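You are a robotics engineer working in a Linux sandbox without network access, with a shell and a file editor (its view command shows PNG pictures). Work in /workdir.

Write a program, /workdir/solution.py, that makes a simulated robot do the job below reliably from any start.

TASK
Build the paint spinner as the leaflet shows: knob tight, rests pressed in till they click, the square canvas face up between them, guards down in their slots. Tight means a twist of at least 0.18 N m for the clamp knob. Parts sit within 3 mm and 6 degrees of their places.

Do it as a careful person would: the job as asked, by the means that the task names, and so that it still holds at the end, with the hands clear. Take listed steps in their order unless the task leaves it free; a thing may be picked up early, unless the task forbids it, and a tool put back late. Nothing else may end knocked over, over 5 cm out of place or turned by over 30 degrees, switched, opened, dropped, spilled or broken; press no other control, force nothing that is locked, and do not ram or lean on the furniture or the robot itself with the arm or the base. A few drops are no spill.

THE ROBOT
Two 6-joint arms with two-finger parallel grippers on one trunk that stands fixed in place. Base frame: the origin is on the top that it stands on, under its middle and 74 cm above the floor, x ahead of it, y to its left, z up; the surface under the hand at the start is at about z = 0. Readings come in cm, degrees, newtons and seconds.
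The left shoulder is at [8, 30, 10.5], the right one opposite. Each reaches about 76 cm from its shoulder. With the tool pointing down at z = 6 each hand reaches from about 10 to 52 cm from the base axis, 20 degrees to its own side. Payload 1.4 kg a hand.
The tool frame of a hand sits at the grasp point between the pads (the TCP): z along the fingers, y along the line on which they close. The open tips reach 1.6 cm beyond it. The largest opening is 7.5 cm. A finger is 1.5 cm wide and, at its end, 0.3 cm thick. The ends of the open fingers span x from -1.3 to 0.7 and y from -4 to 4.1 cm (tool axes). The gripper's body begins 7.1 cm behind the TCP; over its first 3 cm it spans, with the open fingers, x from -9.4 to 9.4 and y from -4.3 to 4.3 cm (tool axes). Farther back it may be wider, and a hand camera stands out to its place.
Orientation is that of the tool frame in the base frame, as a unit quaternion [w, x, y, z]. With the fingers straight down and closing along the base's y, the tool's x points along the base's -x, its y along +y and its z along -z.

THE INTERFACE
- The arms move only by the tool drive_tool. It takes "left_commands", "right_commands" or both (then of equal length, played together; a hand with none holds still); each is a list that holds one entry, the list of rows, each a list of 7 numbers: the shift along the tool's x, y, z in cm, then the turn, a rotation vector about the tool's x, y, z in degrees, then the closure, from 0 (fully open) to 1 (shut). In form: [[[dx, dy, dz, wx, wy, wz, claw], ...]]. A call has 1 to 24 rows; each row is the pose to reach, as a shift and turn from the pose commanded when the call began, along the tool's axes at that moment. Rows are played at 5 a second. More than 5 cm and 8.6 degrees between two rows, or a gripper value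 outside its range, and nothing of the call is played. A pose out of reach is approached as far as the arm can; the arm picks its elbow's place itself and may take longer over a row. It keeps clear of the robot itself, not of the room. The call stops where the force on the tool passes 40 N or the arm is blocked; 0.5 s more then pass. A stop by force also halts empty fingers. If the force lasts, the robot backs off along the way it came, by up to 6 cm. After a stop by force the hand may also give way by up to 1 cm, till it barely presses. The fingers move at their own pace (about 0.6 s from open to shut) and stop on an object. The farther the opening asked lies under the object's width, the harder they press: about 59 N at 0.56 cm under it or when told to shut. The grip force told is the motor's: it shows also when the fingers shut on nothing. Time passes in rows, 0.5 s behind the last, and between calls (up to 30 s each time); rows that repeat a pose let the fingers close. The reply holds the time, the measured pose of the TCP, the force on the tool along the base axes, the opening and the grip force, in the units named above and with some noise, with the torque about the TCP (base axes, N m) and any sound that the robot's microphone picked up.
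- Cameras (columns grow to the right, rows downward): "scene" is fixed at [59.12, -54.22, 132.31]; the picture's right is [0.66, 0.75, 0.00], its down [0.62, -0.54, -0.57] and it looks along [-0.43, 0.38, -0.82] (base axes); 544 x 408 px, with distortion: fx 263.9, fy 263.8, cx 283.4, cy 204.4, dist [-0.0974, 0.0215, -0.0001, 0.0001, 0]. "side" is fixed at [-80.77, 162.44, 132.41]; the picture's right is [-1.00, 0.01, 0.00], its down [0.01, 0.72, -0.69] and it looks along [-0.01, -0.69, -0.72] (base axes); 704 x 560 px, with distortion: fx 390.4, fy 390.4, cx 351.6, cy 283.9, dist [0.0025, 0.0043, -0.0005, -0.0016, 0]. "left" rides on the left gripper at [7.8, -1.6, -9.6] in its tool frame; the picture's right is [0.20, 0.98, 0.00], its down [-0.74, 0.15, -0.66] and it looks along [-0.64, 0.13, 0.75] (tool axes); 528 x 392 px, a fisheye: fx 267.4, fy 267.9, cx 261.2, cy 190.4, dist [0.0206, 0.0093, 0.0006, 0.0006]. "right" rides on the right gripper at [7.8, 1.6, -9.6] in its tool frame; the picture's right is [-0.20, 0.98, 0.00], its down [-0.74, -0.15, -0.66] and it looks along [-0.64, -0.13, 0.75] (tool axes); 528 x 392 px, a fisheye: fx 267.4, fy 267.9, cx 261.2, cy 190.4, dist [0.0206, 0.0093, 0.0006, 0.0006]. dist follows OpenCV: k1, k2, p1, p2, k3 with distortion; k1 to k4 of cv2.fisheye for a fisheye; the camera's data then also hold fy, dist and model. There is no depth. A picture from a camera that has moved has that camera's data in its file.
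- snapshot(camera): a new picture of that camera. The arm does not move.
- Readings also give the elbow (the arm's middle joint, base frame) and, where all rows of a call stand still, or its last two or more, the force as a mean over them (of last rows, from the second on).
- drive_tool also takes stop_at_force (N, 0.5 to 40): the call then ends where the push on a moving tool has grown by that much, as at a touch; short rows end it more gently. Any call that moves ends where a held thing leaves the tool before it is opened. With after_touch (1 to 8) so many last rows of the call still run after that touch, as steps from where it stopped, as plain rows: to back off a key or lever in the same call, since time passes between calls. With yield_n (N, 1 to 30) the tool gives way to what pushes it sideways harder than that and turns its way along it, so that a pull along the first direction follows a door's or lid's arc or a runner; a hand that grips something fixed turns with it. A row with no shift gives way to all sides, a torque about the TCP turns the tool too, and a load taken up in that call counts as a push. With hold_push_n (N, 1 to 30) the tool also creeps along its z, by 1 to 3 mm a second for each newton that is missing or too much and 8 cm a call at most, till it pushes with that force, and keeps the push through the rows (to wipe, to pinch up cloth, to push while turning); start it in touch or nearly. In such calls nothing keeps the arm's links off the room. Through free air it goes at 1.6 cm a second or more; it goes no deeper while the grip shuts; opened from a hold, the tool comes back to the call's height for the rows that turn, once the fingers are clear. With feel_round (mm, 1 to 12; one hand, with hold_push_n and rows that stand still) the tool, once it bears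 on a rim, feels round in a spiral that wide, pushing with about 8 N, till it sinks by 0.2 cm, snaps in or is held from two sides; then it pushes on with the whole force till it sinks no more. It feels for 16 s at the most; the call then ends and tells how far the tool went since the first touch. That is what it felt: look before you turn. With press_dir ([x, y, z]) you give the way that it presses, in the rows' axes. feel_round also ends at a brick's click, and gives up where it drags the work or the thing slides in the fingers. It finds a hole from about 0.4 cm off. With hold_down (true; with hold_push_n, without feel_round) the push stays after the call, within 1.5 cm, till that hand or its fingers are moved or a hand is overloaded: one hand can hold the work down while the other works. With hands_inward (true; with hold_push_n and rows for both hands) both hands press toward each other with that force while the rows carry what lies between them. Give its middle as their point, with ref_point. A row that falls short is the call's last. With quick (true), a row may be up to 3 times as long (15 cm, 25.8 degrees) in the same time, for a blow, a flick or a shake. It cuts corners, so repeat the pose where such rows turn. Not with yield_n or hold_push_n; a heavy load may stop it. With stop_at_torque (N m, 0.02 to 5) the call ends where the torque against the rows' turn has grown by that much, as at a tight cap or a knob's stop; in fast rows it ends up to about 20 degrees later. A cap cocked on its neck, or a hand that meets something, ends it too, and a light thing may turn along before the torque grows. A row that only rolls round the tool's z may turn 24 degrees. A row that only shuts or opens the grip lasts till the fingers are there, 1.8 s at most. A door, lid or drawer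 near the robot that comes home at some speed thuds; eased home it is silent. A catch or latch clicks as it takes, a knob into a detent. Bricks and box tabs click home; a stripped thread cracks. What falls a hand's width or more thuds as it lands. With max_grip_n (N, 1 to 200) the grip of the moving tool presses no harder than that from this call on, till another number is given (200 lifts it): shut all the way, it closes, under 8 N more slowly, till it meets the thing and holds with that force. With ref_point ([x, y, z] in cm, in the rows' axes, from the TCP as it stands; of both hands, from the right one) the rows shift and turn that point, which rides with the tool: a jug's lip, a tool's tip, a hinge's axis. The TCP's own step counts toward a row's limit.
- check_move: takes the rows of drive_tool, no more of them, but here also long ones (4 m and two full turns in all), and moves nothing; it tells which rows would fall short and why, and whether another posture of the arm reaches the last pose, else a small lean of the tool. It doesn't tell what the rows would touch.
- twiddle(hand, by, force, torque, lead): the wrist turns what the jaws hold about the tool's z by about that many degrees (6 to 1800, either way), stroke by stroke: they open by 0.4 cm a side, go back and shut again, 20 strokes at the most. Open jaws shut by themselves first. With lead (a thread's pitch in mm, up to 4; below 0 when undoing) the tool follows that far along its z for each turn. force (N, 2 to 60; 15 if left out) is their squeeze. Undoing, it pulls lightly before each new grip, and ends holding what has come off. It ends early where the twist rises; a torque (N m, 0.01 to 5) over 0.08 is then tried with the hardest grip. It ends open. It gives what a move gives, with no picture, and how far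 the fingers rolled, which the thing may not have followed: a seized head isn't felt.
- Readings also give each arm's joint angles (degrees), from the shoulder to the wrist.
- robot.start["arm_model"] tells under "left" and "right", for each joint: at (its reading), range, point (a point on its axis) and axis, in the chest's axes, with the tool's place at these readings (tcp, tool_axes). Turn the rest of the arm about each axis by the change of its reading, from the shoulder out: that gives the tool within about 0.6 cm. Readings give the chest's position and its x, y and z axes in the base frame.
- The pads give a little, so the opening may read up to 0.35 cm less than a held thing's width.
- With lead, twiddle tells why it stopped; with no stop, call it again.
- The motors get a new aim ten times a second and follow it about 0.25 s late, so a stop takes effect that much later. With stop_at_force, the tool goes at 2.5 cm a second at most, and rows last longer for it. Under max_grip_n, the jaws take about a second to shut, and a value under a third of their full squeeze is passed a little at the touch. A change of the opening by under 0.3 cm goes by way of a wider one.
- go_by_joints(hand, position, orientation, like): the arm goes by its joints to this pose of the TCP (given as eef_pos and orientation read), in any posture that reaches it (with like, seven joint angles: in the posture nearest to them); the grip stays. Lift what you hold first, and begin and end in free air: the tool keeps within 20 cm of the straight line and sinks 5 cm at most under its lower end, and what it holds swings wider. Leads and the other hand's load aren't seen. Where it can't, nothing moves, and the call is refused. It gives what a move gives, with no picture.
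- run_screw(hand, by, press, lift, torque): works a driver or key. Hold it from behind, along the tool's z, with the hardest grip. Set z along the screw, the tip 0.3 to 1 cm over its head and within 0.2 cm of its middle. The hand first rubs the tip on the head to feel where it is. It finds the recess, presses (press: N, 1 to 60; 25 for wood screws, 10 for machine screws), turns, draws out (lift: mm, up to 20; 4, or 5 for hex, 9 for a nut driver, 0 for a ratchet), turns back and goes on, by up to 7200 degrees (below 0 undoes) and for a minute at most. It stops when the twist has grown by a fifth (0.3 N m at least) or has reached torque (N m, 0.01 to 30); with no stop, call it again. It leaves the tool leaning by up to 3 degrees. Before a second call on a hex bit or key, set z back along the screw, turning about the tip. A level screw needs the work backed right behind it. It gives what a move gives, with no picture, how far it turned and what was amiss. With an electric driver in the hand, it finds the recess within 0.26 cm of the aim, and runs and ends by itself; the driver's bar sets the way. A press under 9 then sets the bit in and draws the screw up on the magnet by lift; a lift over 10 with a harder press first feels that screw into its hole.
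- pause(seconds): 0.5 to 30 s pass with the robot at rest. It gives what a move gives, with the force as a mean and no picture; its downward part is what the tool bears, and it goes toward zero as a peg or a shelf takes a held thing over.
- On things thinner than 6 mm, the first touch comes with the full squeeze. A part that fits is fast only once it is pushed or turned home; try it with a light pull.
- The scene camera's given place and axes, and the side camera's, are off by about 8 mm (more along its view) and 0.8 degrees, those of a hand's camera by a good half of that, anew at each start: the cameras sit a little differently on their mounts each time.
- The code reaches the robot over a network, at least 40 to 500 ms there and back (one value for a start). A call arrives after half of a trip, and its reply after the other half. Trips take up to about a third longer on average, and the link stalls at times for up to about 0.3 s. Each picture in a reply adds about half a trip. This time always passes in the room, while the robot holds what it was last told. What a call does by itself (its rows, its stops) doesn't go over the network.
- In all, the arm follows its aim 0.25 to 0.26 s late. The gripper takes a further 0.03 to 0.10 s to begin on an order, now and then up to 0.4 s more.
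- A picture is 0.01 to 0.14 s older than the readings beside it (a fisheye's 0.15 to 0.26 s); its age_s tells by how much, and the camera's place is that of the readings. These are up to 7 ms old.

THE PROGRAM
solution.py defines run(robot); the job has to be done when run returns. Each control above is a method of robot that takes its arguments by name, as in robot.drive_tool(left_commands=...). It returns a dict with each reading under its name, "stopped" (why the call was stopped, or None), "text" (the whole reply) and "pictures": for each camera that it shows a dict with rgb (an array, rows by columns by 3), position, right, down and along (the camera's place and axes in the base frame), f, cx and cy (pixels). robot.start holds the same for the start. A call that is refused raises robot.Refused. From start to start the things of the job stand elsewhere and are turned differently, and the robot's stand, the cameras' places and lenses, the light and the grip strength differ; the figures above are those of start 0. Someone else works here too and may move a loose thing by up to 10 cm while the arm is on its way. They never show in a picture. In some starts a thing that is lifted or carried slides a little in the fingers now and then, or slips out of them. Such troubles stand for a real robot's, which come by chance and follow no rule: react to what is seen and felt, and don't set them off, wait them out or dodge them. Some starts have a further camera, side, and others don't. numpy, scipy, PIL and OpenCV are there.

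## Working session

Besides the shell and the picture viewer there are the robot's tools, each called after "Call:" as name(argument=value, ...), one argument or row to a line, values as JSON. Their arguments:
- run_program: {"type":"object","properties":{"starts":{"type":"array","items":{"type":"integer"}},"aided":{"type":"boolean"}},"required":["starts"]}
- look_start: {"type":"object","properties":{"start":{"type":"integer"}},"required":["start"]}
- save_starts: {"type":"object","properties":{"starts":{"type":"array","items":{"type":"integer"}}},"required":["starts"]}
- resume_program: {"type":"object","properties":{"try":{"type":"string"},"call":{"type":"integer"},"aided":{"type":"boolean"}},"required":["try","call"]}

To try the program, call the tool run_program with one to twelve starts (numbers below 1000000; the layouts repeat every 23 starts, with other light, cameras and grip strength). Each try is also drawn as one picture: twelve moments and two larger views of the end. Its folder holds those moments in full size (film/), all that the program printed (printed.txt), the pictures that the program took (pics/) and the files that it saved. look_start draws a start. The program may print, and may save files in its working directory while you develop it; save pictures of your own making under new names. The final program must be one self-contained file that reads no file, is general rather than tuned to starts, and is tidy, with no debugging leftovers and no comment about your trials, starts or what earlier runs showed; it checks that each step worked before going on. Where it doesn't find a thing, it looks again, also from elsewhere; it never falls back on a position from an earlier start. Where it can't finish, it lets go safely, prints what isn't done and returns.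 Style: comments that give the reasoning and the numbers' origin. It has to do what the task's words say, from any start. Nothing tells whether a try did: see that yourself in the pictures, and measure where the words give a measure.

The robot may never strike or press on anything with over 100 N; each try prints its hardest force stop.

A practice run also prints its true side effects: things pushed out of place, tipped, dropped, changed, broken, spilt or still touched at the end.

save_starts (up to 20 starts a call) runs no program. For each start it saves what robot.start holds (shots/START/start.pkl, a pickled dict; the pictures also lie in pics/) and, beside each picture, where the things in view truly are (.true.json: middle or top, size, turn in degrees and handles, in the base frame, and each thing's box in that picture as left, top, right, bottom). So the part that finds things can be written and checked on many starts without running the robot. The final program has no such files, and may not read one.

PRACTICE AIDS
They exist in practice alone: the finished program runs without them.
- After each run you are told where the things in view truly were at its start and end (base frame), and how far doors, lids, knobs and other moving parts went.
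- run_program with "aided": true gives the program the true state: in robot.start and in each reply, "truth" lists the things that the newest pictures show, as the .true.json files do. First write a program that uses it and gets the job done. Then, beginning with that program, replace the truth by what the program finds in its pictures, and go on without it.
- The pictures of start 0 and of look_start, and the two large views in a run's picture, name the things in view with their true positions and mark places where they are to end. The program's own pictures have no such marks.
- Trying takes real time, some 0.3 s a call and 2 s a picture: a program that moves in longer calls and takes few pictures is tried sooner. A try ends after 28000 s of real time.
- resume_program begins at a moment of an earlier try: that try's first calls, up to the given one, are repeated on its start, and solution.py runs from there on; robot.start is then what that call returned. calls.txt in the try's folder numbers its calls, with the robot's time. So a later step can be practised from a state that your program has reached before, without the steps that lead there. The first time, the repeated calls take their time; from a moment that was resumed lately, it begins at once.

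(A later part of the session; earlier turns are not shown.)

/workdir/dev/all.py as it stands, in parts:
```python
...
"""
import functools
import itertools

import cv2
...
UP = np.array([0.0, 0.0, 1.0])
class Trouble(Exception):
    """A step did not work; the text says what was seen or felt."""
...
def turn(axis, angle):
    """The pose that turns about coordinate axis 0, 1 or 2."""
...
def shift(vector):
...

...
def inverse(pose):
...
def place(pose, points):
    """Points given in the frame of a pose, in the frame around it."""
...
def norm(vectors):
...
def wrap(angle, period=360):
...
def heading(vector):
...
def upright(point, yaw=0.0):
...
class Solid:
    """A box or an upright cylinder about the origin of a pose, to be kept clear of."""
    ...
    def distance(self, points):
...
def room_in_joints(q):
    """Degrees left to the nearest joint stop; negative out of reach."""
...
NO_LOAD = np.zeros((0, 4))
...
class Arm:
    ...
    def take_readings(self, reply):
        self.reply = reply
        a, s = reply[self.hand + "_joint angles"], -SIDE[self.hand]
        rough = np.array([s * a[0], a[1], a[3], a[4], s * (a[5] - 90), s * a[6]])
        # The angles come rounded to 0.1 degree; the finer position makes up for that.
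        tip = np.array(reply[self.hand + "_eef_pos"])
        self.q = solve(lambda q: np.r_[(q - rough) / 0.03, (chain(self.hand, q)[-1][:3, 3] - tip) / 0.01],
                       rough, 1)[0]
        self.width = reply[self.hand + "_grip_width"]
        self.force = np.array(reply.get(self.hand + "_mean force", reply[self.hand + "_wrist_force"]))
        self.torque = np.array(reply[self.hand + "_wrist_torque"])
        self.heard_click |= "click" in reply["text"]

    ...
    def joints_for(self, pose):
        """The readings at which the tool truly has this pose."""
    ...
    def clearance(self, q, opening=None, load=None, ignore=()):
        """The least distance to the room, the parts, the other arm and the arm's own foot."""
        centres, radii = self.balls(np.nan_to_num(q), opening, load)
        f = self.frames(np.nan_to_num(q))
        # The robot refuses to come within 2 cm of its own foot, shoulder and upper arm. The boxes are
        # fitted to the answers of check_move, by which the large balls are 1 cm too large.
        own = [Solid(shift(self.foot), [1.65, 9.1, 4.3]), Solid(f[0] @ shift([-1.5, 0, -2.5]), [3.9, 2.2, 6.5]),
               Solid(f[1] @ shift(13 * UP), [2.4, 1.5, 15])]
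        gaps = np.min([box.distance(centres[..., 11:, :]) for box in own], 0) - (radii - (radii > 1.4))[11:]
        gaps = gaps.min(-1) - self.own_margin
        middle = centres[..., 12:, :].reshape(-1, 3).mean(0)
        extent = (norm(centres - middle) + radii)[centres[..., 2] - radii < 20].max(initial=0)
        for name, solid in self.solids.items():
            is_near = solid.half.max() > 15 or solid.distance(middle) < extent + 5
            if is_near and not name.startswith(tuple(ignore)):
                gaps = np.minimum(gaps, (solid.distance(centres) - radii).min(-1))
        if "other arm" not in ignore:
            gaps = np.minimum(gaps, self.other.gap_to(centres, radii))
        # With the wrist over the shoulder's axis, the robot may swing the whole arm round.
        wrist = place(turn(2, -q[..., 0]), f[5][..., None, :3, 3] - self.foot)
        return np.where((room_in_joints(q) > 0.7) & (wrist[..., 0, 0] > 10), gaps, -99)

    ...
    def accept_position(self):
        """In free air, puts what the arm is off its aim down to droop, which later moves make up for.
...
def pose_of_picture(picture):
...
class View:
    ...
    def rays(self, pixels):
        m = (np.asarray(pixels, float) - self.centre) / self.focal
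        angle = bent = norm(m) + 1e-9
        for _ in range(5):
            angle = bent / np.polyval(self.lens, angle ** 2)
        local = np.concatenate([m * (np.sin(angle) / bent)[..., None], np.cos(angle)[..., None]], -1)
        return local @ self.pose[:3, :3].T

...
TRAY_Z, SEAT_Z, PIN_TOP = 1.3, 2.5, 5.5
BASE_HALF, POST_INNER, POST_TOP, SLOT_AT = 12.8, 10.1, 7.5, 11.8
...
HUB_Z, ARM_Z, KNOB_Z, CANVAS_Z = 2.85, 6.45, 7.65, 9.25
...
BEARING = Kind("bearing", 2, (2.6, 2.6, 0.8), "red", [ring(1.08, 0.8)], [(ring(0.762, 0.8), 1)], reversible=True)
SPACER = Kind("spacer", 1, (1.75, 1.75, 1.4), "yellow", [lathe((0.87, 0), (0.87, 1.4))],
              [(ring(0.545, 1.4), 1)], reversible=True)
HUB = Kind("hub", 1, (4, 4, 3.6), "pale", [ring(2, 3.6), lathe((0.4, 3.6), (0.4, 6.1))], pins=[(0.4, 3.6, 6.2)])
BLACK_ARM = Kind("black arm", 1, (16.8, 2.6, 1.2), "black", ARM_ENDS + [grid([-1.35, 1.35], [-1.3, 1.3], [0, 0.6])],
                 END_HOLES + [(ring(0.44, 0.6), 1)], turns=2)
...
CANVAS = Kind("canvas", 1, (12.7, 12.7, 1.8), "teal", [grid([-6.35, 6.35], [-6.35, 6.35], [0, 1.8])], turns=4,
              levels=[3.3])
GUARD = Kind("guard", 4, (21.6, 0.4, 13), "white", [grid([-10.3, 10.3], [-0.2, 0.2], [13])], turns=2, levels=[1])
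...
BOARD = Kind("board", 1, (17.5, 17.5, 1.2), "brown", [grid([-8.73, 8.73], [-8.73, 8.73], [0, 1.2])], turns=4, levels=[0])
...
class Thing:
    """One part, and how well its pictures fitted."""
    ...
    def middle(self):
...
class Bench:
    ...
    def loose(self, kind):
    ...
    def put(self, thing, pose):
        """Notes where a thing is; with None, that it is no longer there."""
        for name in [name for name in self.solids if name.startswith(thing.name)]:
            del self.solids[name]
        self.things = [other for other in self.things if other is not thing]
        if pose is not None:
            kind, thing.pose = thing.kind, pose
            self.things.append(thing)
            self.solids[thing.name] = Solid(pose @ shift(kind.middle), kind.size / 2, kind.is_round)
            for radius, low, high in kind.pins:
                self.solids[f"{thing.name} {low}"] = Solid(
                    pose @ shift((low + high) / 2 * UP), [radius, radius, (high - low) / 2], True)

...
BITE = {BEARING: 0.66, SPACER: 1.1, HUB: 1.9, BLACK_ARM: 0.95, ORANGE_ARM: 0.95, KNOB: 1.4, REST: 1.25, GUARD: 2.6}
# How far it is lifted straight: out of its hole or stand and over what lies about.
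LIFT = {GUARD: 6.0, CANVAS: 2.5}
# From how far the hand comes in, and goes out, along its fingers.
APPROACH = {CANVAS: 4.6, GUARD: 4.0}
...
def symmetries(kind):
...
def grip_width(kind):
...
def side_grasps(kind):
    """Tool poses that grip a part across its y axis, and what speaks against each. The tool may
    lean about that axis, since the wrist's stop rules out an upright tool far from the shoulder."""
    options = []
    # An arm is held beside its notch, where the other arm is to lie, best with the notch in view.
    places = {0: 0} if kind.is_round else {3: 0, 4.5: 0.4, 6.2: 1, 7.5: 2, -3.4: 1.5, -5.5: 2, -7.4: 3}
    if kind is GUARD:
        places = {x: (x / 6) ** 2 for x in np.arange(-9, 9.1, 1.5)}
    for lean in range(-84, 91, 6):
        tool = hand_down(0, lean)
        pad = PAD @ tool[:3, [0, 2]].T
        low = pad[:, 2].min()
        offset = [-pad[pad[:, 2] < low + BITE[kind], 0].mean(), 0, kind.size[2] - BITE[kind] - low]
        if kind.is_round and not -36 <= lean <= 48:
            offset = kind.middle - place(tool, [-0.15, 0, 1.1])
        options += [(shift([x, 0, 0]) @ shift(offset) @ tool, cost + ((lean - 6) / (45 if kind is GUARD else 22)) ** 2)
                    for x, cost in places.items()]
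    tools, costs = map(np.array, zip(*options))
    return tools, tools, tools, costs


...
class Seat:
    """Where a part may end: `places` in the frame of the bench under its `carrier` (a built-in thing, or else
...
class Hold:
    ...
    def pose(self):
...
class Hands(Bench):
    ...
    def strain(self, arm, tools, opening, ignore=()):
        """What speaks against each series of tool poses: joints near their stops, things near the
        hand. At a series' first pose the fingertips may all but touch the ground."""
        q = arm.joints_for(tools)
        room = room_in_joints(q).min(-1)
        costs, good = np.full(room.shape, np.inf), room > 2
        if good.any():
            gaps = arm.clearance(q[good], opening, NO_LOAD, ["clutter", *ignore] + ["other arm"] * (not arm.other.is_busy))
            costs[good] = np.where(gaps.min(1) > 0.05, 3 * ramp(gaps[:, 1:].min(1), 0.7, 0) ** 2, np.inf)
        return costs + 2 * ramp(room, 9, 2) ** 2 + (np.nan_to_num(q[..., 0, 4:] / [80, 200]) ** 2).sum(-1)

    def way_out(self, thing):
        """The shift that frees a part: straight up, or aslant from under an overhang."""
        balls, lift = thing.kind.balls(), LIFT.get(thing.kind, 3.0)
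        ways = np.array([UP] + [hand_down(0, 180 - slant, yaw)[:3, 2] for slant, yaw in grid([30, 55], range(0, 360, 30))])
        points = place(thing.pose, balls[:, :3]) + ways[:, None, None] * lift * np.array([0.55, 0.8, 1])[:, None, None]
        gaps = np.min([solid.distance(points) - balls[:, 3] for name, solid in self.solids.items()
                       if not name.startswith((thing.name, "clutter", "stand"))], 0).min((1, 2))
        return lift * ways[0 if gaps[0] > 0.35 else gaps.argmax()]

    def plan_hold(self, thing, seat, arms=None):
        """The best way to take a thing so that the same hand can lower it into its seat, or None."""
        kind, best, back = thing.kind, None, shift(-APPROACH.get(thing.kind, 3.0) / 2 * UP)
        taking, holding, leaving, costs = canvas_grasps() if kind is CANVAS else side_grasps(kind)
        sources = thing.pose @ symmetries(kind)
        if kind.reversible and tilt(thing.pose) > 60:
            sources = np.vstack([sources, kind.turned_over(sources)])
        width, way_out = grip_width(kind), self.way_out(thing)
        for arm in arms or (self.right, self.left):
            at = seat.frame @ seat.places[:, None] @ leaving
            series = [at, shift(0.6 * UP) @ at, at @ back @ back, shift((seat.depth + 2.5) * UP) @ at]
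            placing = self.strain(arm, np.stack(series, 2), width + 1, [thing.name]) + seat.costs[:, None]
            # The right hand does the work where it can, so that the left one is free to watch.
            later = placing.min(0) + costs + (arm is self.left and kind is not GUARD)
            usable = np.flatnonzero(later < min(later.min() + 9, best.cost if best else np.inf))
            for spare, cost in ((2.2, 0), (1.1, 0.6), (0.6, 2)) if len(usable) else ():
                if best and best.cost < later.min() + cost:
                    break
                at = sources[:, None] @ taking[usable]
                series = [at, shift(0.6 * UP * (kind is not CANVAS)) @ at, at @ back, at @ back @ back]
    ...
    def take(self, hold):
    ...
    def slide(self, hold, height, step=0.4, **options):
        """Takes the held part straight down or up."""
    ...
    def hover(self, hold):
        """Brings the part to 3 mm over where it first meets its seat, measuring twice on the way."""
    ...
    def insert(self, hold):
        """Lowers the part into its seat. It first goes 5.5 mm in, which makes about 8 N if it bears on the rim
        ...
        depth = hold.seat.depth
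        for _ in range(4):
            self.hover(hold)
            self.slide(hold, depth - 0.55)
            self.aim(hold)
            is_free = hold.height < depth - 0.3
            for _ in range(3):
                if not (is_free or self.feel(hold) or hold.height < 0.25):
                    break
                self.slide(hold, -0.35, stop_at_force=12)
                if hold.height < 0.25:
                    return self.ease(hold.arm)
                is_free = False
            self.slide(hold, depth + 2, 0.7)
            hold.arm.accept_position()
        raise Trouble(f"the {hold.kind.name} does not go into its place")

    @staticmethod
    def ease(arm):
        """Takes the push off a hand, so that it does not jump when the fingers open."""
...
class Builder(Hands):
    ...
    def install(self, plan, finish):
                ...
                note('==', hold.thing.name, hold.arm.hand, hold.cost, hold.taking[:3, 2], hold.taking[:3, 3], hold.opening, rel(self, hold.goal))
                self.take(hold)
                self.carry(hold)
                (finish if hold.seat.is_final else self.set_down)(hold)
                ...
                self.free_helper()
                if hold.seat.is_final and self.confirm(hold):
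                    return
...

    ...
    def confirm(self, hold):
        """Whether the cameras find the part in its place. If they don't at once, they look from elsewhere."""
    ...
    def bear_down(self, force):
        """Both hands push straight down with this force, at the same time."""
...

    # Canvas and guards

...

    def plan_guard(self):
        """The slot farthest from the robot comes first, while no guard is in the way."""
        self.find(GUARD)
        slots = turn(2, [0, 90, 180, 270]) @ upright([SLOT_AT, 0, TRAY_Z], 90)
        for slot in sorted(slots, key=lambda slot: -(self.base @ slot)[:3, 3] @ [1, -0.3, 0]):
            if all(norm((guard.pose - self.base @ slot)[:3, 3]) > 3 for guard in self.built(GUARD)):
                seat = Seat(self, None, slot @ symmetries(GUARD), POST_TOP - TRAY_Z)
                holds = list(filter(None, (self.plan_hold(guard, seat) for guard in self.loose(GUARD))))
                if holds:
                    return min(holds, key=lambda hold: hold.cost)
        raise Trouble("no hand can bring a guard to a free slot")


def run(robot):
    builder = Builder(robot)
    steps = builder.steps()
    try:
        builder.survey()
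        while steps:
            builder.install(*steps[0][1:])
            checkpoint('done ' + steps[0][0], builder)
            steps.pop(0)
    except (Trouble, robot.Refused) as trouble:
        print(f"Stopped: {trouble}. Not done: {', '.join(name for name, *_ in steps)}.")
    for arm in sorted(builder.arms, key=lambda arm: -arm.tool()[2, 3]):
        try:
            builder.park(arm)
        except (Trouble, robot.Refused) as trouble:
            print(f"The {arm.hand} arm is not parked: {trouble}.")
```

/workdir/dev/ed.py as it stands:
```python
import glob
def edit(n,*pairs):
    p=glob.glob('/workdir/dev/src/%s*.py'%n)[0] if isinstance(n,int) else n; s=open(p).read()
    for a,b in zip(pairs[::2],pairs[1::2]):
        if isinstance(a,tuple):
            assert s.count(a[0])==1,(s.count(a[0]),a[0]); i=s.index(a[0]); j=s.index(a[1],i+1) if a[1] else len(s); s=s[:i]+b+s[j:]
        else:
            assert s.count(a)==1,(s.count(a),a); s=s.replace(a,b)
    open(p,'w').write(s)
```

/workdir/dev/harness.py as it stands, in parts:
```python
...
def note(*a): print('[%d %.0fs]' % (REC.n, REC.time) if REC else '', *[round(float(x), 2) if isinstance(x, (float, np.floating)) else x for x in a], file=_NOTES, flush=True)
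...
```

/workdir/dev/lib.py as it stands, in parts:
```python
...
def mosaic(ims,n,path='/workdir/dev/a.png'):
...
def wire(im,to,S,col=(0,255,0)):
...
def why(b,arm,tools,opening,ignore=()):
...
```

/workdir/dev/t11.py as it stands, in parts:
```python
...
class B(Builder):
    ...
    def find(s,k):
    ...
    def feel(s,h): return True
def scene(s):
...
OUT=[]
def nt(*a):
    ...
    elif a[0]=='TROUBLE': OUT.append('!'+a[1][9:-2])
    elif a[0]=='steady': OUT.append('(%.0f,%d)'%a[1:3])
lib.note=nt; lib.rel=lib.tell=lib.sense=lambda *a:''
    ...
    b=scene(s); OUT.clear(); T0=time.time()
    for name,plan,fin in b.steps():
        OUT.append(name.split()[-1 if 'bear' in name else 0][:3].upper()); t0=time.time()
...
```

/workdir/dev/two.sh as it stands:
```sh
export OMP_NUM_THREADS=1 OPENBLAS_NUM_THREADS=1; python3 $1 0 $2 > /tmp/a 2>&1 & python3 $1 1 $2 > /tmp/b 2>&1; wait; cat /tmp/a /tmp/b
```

View /workdir/dev/a.png

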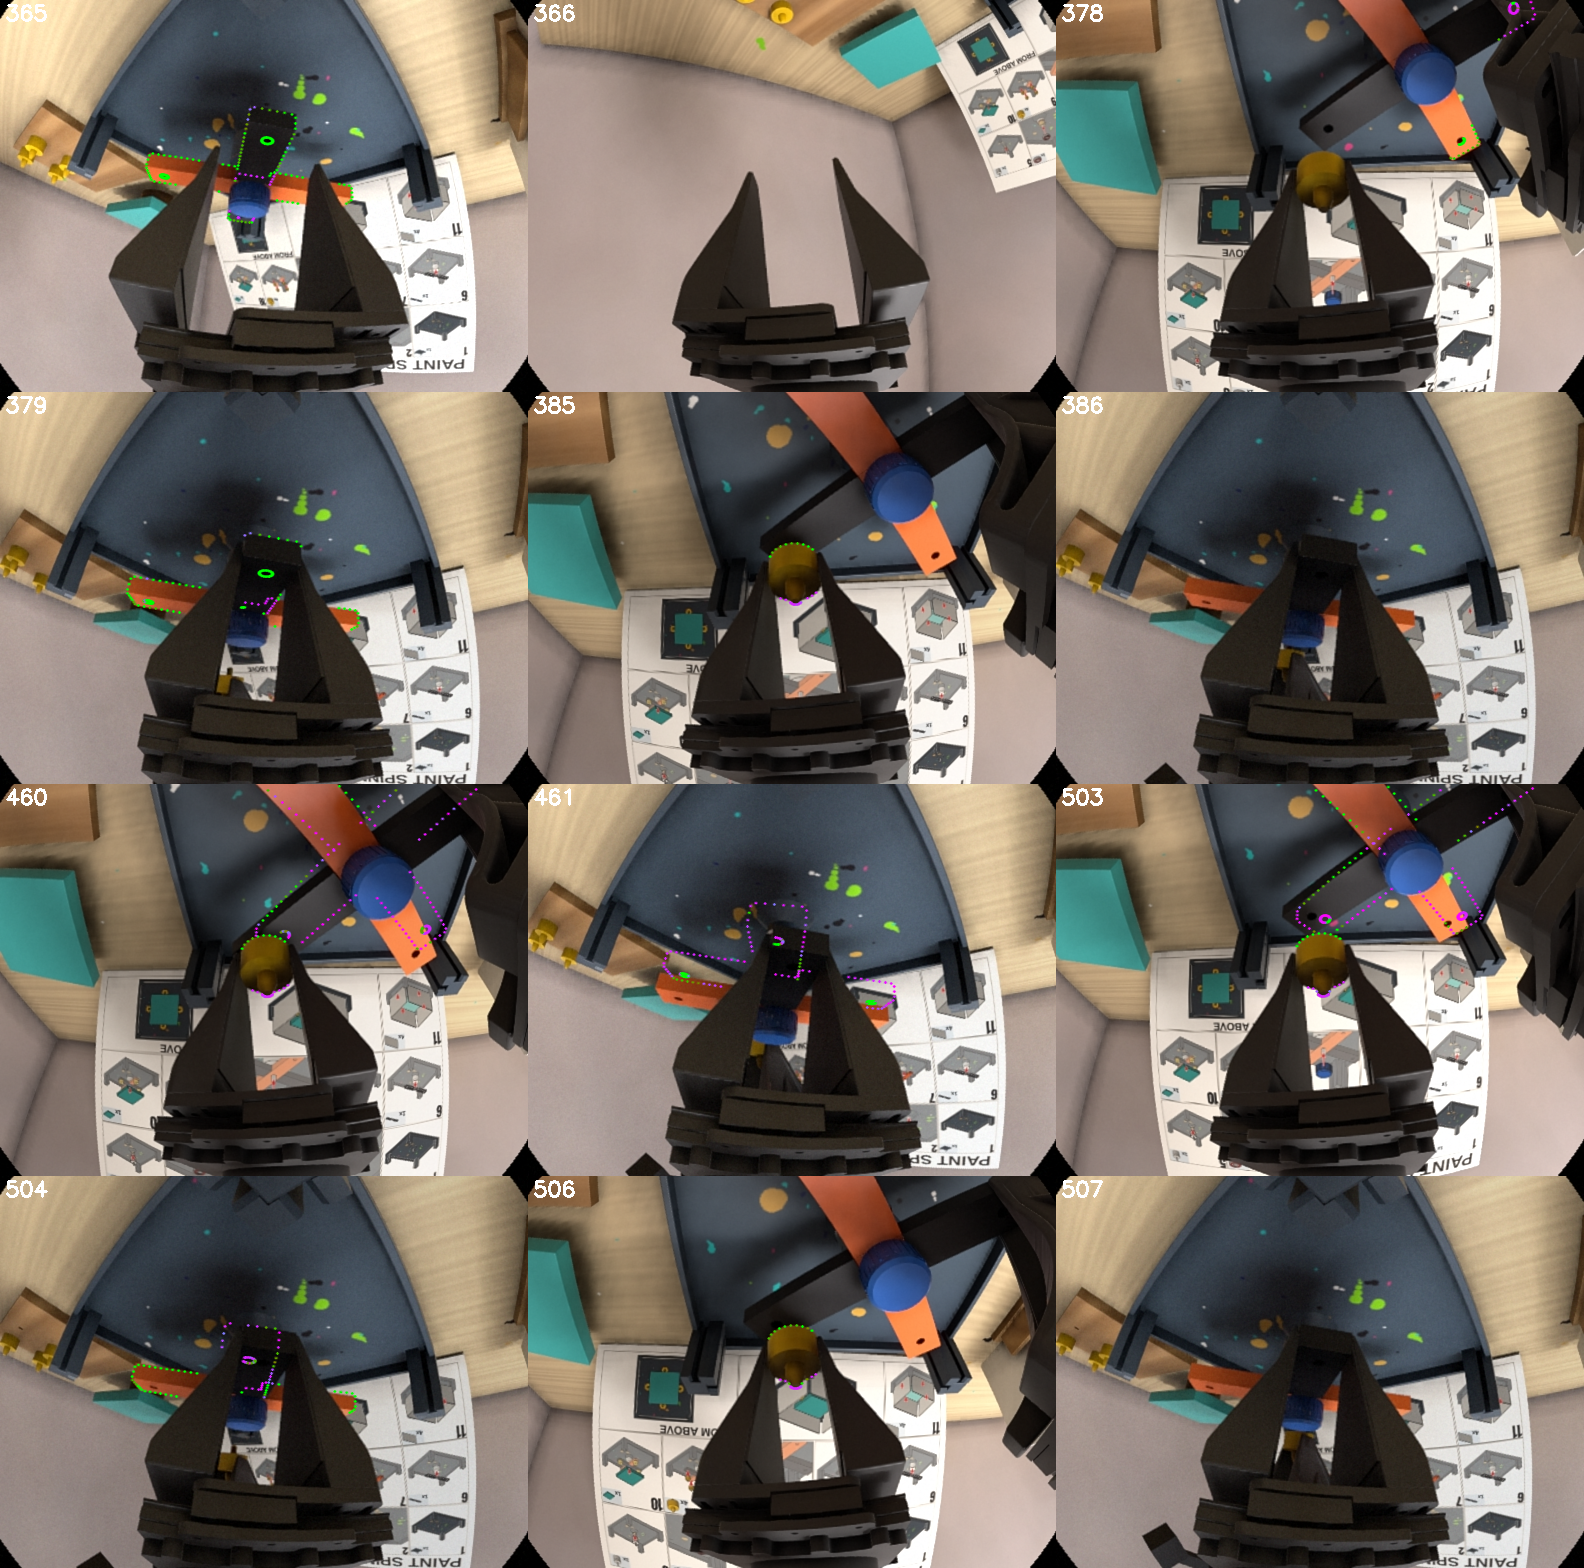

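```bash
cd /workdir && cat > /tmp/g.py <<'EOF'
import sys; sys.path.insert(0,'dev')
from t11 import *
for s in list(range(23))[int(sys.argv[1])::2]:
    b=scene(s)
    for t in list(b.things):
        if t.kind not in (GUARD,BOARD): b.put(t,None)
    c=Thing(CANVAS,None,1); c.is_built_in=True; b.put(c,b.base@upright(CANVAS_Z*UP,20))
    gs=sorted(b.loose(GUARD),key=lambda g:g.middle[1]); out=''
    slots = turn(2, [0, 90, 180, 270]) @ upright([SLOT_AT, 0, TRAY_Z], 90)
    for g in (gs[0],gs[-1]):
        out+=' | %s y%d:'%(g.middle[:2].round(),wrap(heading(g.pose[:3,0]),180))
        for n,sl in zip('FLNR',slots):
            seat=Seat(b,None,sl@symmetries(GUARD),POST_TOP-TRAY_Z)
            out+=' '+n+''.join('%s%.0f'%(a.hand[0],h.cost) for a in b.arms for h in [b.plan_hold(g,seat,[a])] if h)
    print(s,b.base[:2,3].round(),round(heading(b.base[:3,0])),out,flush=True)
EOF
time sh dev/two.sh /tmp/g.py
```

```text
0 [ 39. -19.] 6  | [38.  2.] y-26: F Ll2 Nl1 R | [43. 13.] y-26: F Ll2 Nl1 R
2 [ 36. -28.] 2  | [34. -7.] y-17: F Lr0 Nl2 Rr0 | [38.  4.] y-17: F Lr2 Nl1 Rr2
4 [ 40. -10.] -2  | [42. 12.] y20: Fl6r5 Ll1r1 Nl1r1 Rr1 | [37. 24.] y20: Fl4r5 Ll1r2 Nl0r2 Rr2
6 [40. -4.] -2  | [36. 15.] y1: Fl3r3 Ll0r2 Nl0r2 Rl3r2 | [36. 27.] y1: Fl3 Ll0 Nl0 Rl2
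8 [ 40. -10.] -2  | [43. 13.] y20: Fl6 Ll1r1 Nl1r1 Rr1 | [39. 24.] y20: Fl4 Ll1r3 Nl1r3 Rr2
10 [40.  1.] 0  | [43. 22.] y3: Fl3r5 Ll0r5 Nl0r4 Rl2r4 | [42. 34.] y3: F Ll0 Nl0 Rl2
12 [40.  0.] -3  | [30. 19.] y3: Fl4 Ll0 Nl0 Rl2 | [30. 31.] y3: F Ll0 Nl0 R
14 [ 39. -28.] -1  | [ 40. -10.] y-6: F Ll3r0 Nl2 Rr0 | [42.  2.] y-6: F Ll3r1 Nl2 Rr1
16 [ 40. -29.] 0  | [38. -7.] y3: F Ll4r0 Nl2 Rr0 | [37.  5.] y3: F Ll4r1 Nl2 Rr1
18 [ 40. -14.] 0  | [40.  8.] y11: Fl4 Ll1r1 Nl1r1 Rr1 | [37. 20.] y11: Fl4 Ll1r2 Nl1r3 Rr2
20 [39. -9.] 1  | [46. 11.] y-8: Fl3 Ll1r3 Nl0r3 Rr2 | [48. 23.] y-8: F Ll0r8 Nl0 R
22 [38. -9.] 0  | [35. 12.] y-26: F Ll0 Nl0 R | [41. 22.] y-26: F Ll0 Nl0 R
1 [ 34. -14.] 0  | [26.  4.] y-10: F Ll1r2 Nl1r2 Rr2 | [28. 16.] y-10: Fl2 Ll1 Nl0 R
3 [38. -6.] 0  | [40. 15.] y-24: Fl2 Ll0 Nl0 Rl4 | [45. 26.] y-24: F Ll0 Nl0 Rl4
5 [38.  0.] 0  | [44. 21.] y-1: Fl2r6 Ll0r6 Nl0r6 Rl2r5 | [44. 33.] y-1: Fl2 Ll0 Nl0 Rl2
7 [ 40. -20.] 3  | [44.  3.] y1: Fl4 Ll2r1 Nl1 Rr1 | [44. 15.] y1: F Ll1r2 Nl1 Rr2
9 [39.  1.] -3  | [44. 23.] y-22: Fl3 Ll0 Nl0 Rl1 | [49. 34.] y-22: F Ll0 Nl0 Rl1
11 [ 38. -28.] -1  | [44. -8.] y12: F Ll4r0 Nl2 Rr0 | [41.  4.] y12: F Ll4r0 Nl2 Rr0
13 [ 40. -19.] 0  | [27. -0.] y-8: F Ll2r1 Nl1r2 Rr1 | [29. 11.] y-8: F Ll2 Nl1 R
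15 [40. -9.] 0  | [42.  9.] y-16: F Ll0r3 Nl0r4 Rr3 | [46. 21.] y-16: F Ll0 Nl0 R
17 [40. -9.] 0  | [47. 10.] y12: Fl3 Ll1r1 Nl0r2 Rr1 | [45. 22.] y12: F Ll1r3 Nl0r3 Rr3
19 [ 37. -13.] 0  | [50.  7.] y9: Fl3 Ll1r1 Nl1r2 Rr1 | [48. 19.] y9: F Ll1r3 Nl0r3 Rr3
21 [ 40. -19.] 1  | [38.  1.] y2: Fl4 Ll2r1 Nl1r2 Rr0 | [38. 13.] y2: F Ll1r2 Nl1 Rr1
real	0m33.989s
user	1m2.704s
sys	0m2.908s
```

```bash
cd /workdir && cat > /tmp/g2.py <<'EOF'
import sys; sys.path.insert(0,'dev')
from t11 import *
for s in (14,0,22,10):
    b=scene(s)
    for t in list(b.things):
        if t.kind not in (GUARD,BOARD): b.put(t,None)
    gs=sorted(b.loose(GUARD),key=lambda g:g.middle[1])
    slots = b.base@turn(2, [0, 90, 180, 270]) @ upright([SLOT_AT, 0, TRAY_Z], 90)
    T=side_grasps(GUARD)[0].reshape(30,13,4,4)
    print('layout',s,b.base[:2,3].round(), 'leans -84..90')
    for a in b.arms:
      for nm,P,hs in (('F',slots[0],(0,7)),('R',slots[3],(0,7)),('g0',gs[0].pose,(0,4)),('g3',gs[3].pose,(0,4))):
        o=''
        for sy in symmetries(GUARD):
            tools=np.stack([shift(h*UP)@P@sy@T for h in hs],2); q=a.joints_for(tools); ok=room_in_joints(q).min(-1)>2
            g=np.full(ok.shape,-9.)
            if ok.any(): g[ok]=a.clearance(q[ok],1.4,NO_LOAD,['clutter','other arm']).min(1)
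            o+=' |'+''.join('#' if (r>.05).any() else 'c' if k.any() else '.' for r,k in zip(g,ok))
        print(a.hand[0],'%2s'%nm,o)
EOF
python3 /tmp/g2.py
```

```text
layout 14 [ 39. -28.] leans -84..90
l  F  |.............................. |...........................ccc
l  R  |.............................. |..............................
l g0  |...................########### |..............................
l g3  |................############## |..............................
r  F  |.............................. |..............................
r  R  |................#############c |..............................
r g0  |...............############### |..............................
r g3  |..................############ |...##########.................
layout 0 [ 39. -19.] leans -84..90
l  F  |.............................. |........................ccc##c
l  R  |.............................. |..............................
l g0  |...............############### |..............................
l g3  |...............############### |..............................
r  F  |..........................##c. |cccccc........................
r  R  |................#############c |..............................
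r g0  |.....................c####cccc |ccccc#####....................
r g3  |............................cc |c.............................
layout 22 [38. -9.] leans -84..90
l  F  |.......c...................... |.......................c#####c
l  R  |...........................##c |..cc..........................
l g0  |..............###############c |..............................
l g3  |...............##############c |..............................
r  F  |.......................######c |ccc#####......................
r  R  |................#############c |..............................
r g0  |............................c. |ccc...........................
r g3  |.............................. |..............................
layout 10 [40.  1.] leans -84..90
l  F  |.ccc####...................... |........................#####c
l  R  |......................######## |...#######....................
l g0  |...............############### |..............................
l g3  |...............##############c |..............................
r  F  |........................###### |..######......................
r  R  |................############## |..............................
r g0  |..........................#### |..............................
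r g3  |.............................. |..............................
```

```bash
cd /workdir && cat > /tmp/e.py <<'EOF'
import sys; sys.path.insert(0,'/workdir/dev')
from ed import edit
edit(10,"import functools\n","import functools\nimport heapq\n")
edit(20,'self.heard_click |= "click" in reply["text"]','self.heard_click |= "snap" in reply["text"] or "click" in reply["text"]')
edit(50,"""            self.solids[thing.name] = Solid(pose @ shift(kind.middle), kind.size / 2, kind.is_round)
""","""            # A guard has round corners and play along its slot, so a finger may brush past its end.
            half = kind.size / 2 - [0.6 * (kind is GUARD and thing.is_built_in), 0, 0]
            self.solids[thing.name] = Solid(pose @ shift(kind.middle), half, kind.is_round)
""")
edit(60,"places = {x: (x / 6) ** 2 for x in np.arange(-9, 9.1, 1.5)}","places = {x: (x / 7) ** 2 for x in np.arange(-9.6, 9.7, 1.6)}",
"""# How far it is lifted straight: out of its hole or stand and over what lies about.
LIFT = {GUARD: 6.0, CANVAS: 2.5}
""","",
"""        balls, lift = thing.kind.balls(), LIFT.get(thing.kind, 3.0)
""","""        if thing.kind is GUARD:
            return (POST_TOP if thing.is_built_in else 5) * UP
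        balls, lift = thing.kind.balls(), 3.0
""",
"""            series = [at, shift(0.6 * UP) @ at, at @ back @ back, shift((seat.depth + 2.5) * UP) @ at]
""","""            series = [at, shift(0.6 * UP) @ at, at @ back @ back, shift((seat.depth + 2.5) * UP) @ at]
""",
"""        room = room_in_joints(q).min(-1)
""","""        # A straight arm has no reach to spare for corrections, so the elbow's stop is taken to be at 25 degrees.
        room = np.minimum(room_in_joints(q), np.nan_to_num(q[..., 2] - 25)).min(-1)
""")
edit(70,"""                self.take(hold)
""","""                is_new, hold.thing.is_built_in = not hold.thing.is_built_in, False
                self.take(hold)
""","if hold.seat.is_final and self.confirm(hold):","if hold.seat.is_final and self.confirm(hold) and is_new:",
("    def plan_guard(self):","\n\ndef run("),'''    def plan_guard(self):
        """The wrists' stops leave few ways into the far slots, and guards in the stand or in other slots bar some.
        So the whole series of moves is searched, best first. A guard may go on from one slot to another,
        by another grip or the other hand."""
        self.find(GUARD)
        guards = [thing for thing in self.things if thing.kind is GUARD]
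        slots = turn(2, [0, 90, 180, 270]) @ upright([SLOT_AT, 0, TRAY_Z], 90)
        places = np.array([*self.base @ slots, *(guard.pose for guard in guards)])
        start = tuple(int(np.argmax(norm((places - guard.pose)[:, :3, 3]) < 1.5)) for guard in guards)

        def arrange(state):
            for guard, number in zip(guards, state):
                guard.is_built_in = number < 4
                self.put(guard, places[number])

        queue, seen, first = [(0, start, None)], set(), None
        while queue:
            cost, state, first = heapq.heappop(queue)
            if max(state) < 4:
                break
            if frozenset(state) not in seen:
                seen.add(frozenset(state))
                arrange(state)
                for i, slot in itertools.product(range(len(guards)), set(range(4)) - set(state)):
                    then = state[:i] + (slot,) + state[i + 1:]
                    seat = Seat(self, None, slots[slot] @ symmetries(GUARD), POST_TOP - TRAY_Z)
                    hold = frozenset(then) not in seen and self.plan_hold(guards[i], seat)
                    if hold:
                        heapq.heappush(queue, (cost + hold.cost + (3 if state[i] < 4 else -5), then, first or hold))
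        arrange(start)
        note('guards', start, state, len(seen))
        if not first:
            raise Trouble("no hand can bring a guard to a free slot")
        return first
''',
("        for _ in range(5):\n            self.hover(hold)","    # Canvas and guards"),'''        for _ in range(4):
            self.hover(hold)
            self.slide(hold, hold.seat.depth - 0.1)
            self.bear_down(7)
            is_in = arm.heard_click or self.feel(hold) or hold.height < 0.5
            for force in (13, 19, 25):
                if is_in and not arm.heard_click:
                    self.bear_down(force)
            self.bear_down(0)
            if arm.heard_click:
                return self.ease(arm)
            self.slide(hold, hold.seat.depth + 2.5, 0.7)
            arm.accept_position()
        raise Trouble("the rest does not click")

''')
edit('dev/t11.py',"    elif a[0]=='steady'","    elif a[0]=='guards' and min(a[1])>3: OUT.append(''.join('FLNR....'[i] for i in a[2])+str(a[3]))\n    elif a[0]=='steady'",
"    for name,plan,fin in b.steps():","""    steps=b.steps(); import os
    if os.environ.get('G'):
        steps=steps[12:]
        for t in list(b.things):
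            if t.kind not in (GUARD,BOARD): b.put(t,None)
        c=Thing(CANVAS,None,1); c.is_built_in=True; b.put(c,b.base@upright(CANVAS_Z*UP,20))
    for name,plan,fin in steps[:int(os.environ.get('N',99))]:""")
EOF
python3 /tmp/e.py; G=1 timeout 570 sh dev/two.sh dev/t11.py '[14,0,22,16,11,13]'
```

```text
14 GUA LFNR12 r0 GUA l2 GUA l6 GUA r1 | cpu 33 sim 264
22 GUA NFRL9 l0 [25s] GUA l0 [17s] GUA l3 GUA r0 l0 | cpu 67 sim 361
11 GUA LNFR12 r0 GUA l2 GUA l7 GUA r0 | cpu 25 sim 276
0 GUA NLRF8 l1 GUA l2 GUA l3 GUA r0 l2 | cpu 31 sim 326
16 GUA NLFR37 r0 [19s] GUA l2 GUA l6 r0 GUA l2 | cpu 36 sim 334
13 GUA NLFR36 r1 [34s] GUA l1 GUA l4 l1 [22s] GUA l2 | cpu 74 sim 327
```

```bash
cd /workdir; cat > /tmp/g3.py <<'EOF'
import sys; sys.path.insert(0,'dev')
from t11 import *
for s,k in ((1,SPACER),(2,SPACER),(4,BLACK_ARM),(21,BLACK_ARM)):
    b=scene(s); t=b.loose(k)[0]
    for u in list(b.things):
        if u.kind in (BEARING,) or (k is BLACK_ARM and u.kind in (HUB,SPACER)): b.put(u,None)
    print(s,k.name,t.middle,t.tilt,heading(t.pose[:3,0]),'wall',b.wall_y,[(n,round(float(x.distance(place(t.pose,k.balls()[:,:3])).min()),1)) for n,x in b.solids.items() if x.distance(place(t.pose,k.balls()[:,:3])).min()<4])
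    for a in b.arms:
        print('  ',a.hand,why(b,a,(t.pose@symmetries(k))[:,None]@side_grasps(k)[0],grip_width(k)+.6))
EOF
python3 /tmp/g3.py
```

```text
1 spacer [ 20.5 -22.7   0.8] 90 -91.0 wall -63.0 [('bench', 0.8), ('tray', 1.1), ('rim 2', 1.1), ('post 2', 1.7), ('rim 3', 2.4), ('clutter', -1.4), ('orange arm 105', 2.0), ('spacer 114', -0.7)]
   left ([('joints', 579), ('bench:2.3', 56), ('camera m:5.5', 17), ('post 2:0.9', 13), ('rim 2:0.2', 13), ('camera m:5.2', 12), ('rim 2:0.3', 11)], (-0.41, 'post 2:0.9', 'post 2', 169, array([-79.,  61.,  35.,  68., -27., -60.])))
   right ([('joints', 336), ('post 2:1.2', 71), ('bench:4.4', 52), ('rim 2:0.3', 51), ('wrist', 49), ('post 2:0.9', 37), ('rim 2:0.2', 34)], (-0.09, 'rim 2:0.2', 'rim 2', 170, array([ 49., -39., 156.,  46.,  32.,  60.])))Traceback (most recent call last):
  File "/tmp/g3.py", line 4, in <module>
    b=scene(s); t=b.loose(k)[0]
                  ~~~~~~~~~~^^^
IndexError: list index out of range
```

```bash
cd /workdir && sed -i 's/(1,SPACER),(2,SPACER),//' /tmp/g3.py; python3 /tmp/g3.py; python3 - <<'EOF'
import cv2,numpy as np
ims=[cv2.resize(cv2.imread(f'/workdir/shots/{s}/pics/000_scene.png')[80:300,130:430],None,fx=2.4,fy=2.4,interpolation=cv2.INTER_CUBIC) for s in (4,21)]
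cv2.imwrite('/workdir/dev/a.png',np.hstack(ims))
EOF
```

```text
4 black arm [ 8.3 12.4  0.6] 0 83.0 wall -58.5 [('bench', 0.6), ('camera mast', 1.2), ('clutter', -1.6), ('black arm 106', -0.6)]
   left ([('joints', 257), ('wrist', 54), ('own', 36), ('camera m:1.6', 30), ('camera m:4.6', 23), ('camera m:4.4', 11), ('bench:4.4', 5)], (-0.64, 'camera m:4.4', 'camera mast', 336, array([-82., -25., 149.,  33.,   6.,  13.])))
   right ([('joints', 317), ('camera m:4.6', 36), ('bench:2.3', 24), ('camera m:2.3', 18), ('camera m:4.4', 11), ('camera m:5.2', 8), ('camera m:5.5', 4)], (-1.7, 'camera m:3.6', 'camera mast', 143, array([87., 30., 95., 18.,  2.,  3.])))
21 black arm [23.6  3.6  0.6] 0 89.0 wall -68.1 [('bench', 0.6), ('tray', 3.4), ('rim 1', 3.4), ('post 1', 3.4), ('rim 2', 3.4), ('clutter', -1.6), ('guard 115', 2.7), ('guard 116', 2.6), ('guard 117', 3.0), ('guard 118', 3.1), ('orange arm 120', 2.3), ('black arm 121', -0.6)]
   left ([('joints', 275), ('guard 11:1.6', 61), ('bench:2.3', 34), ('post 1:1.3', 11), ('post 1:4.4', 7), ('post 1:1.2', 7), ('bench:1.6', 6)], (-0.2, 'guard 11:1.6', 'guard 118', 339, array([-60.,  16., 110.,  32.,  12.,  29.])))
   right ([('joints', 306), ('guard 11:1.6', 51), ('bench:2.3', 34), ('guard 11:4.4', 10), ('post 1:1.3', 8), ('black ar:2.3', 6), ('guard 11:1.3', 4)], (-0.35, 'post 1:1.3', 'post 1', 145, array([ 51.,  -0., 134.,  17., -21., -33.])))
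```

View /workdir/dev/a.png

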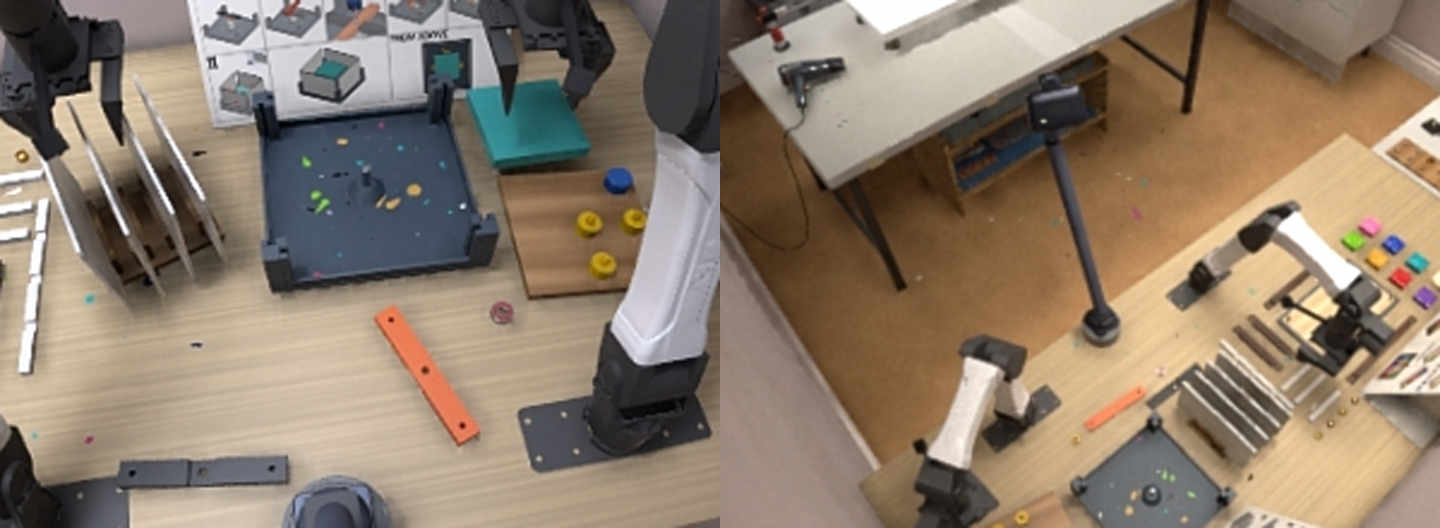

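```bash
cd /workdir && cat > /tmp/m.py <<'EOF'
import sys; sys.path.insert(0,'dev')
from lib import *
ims=[]
for s in range(23):
    st=pickle.load(open(f'shots/{s}/start.pkl','rb'))
    for cam in ('scene','side'):
        p=st['pictures'].get(cam)
        if not p or len(p['dist'])!=5: continue
        P=inverse(pose_of_picture(p)); K=np.array([[p['f'],0,p['cx']],[0,p['fy'],p['cy']],[0,0,1]])
        pr=lambda X: cv2.projectPoints(place(P,np.atleast_2d(X).astype(float)),np.zeros(3),np.zeros(3),K,np.array(p['dist']))[0][:,0]
        c=pr([0,0,12])[0]; d=norm(np.array(p['position'])); sc=300/(45*p['f']/d)
        if norm(np.array(p['position'])[:2])<40 or not (20<c[0]<p['rgb'].shape[1]-20 and 20<c[1]<p['rgb'].shape[0]-20): continue
        M=np.array([[sc,0,150-sc*c[0]],[0,sc,150-sc*c[1]]]); im=cv2.warpAffine(p['rgb'],M,(300,300),flags=cv2.INTER_CUBIC)
        to=lambda X: pr(X)*sc+M[:,2]
        wire(im,to,Solid(shift(5*UP),[5.5,5.5,5],True)); wire(im,to,Solid(shift(35*UP),[2.5,2.5,35]))
        ims.append((sc,im))
mosaic([i for _,i in sorted(ims,key=lambda x:x[0])[:10]],5)
EOF
python3 /tmp/m.py
```

```text
(no output)
```

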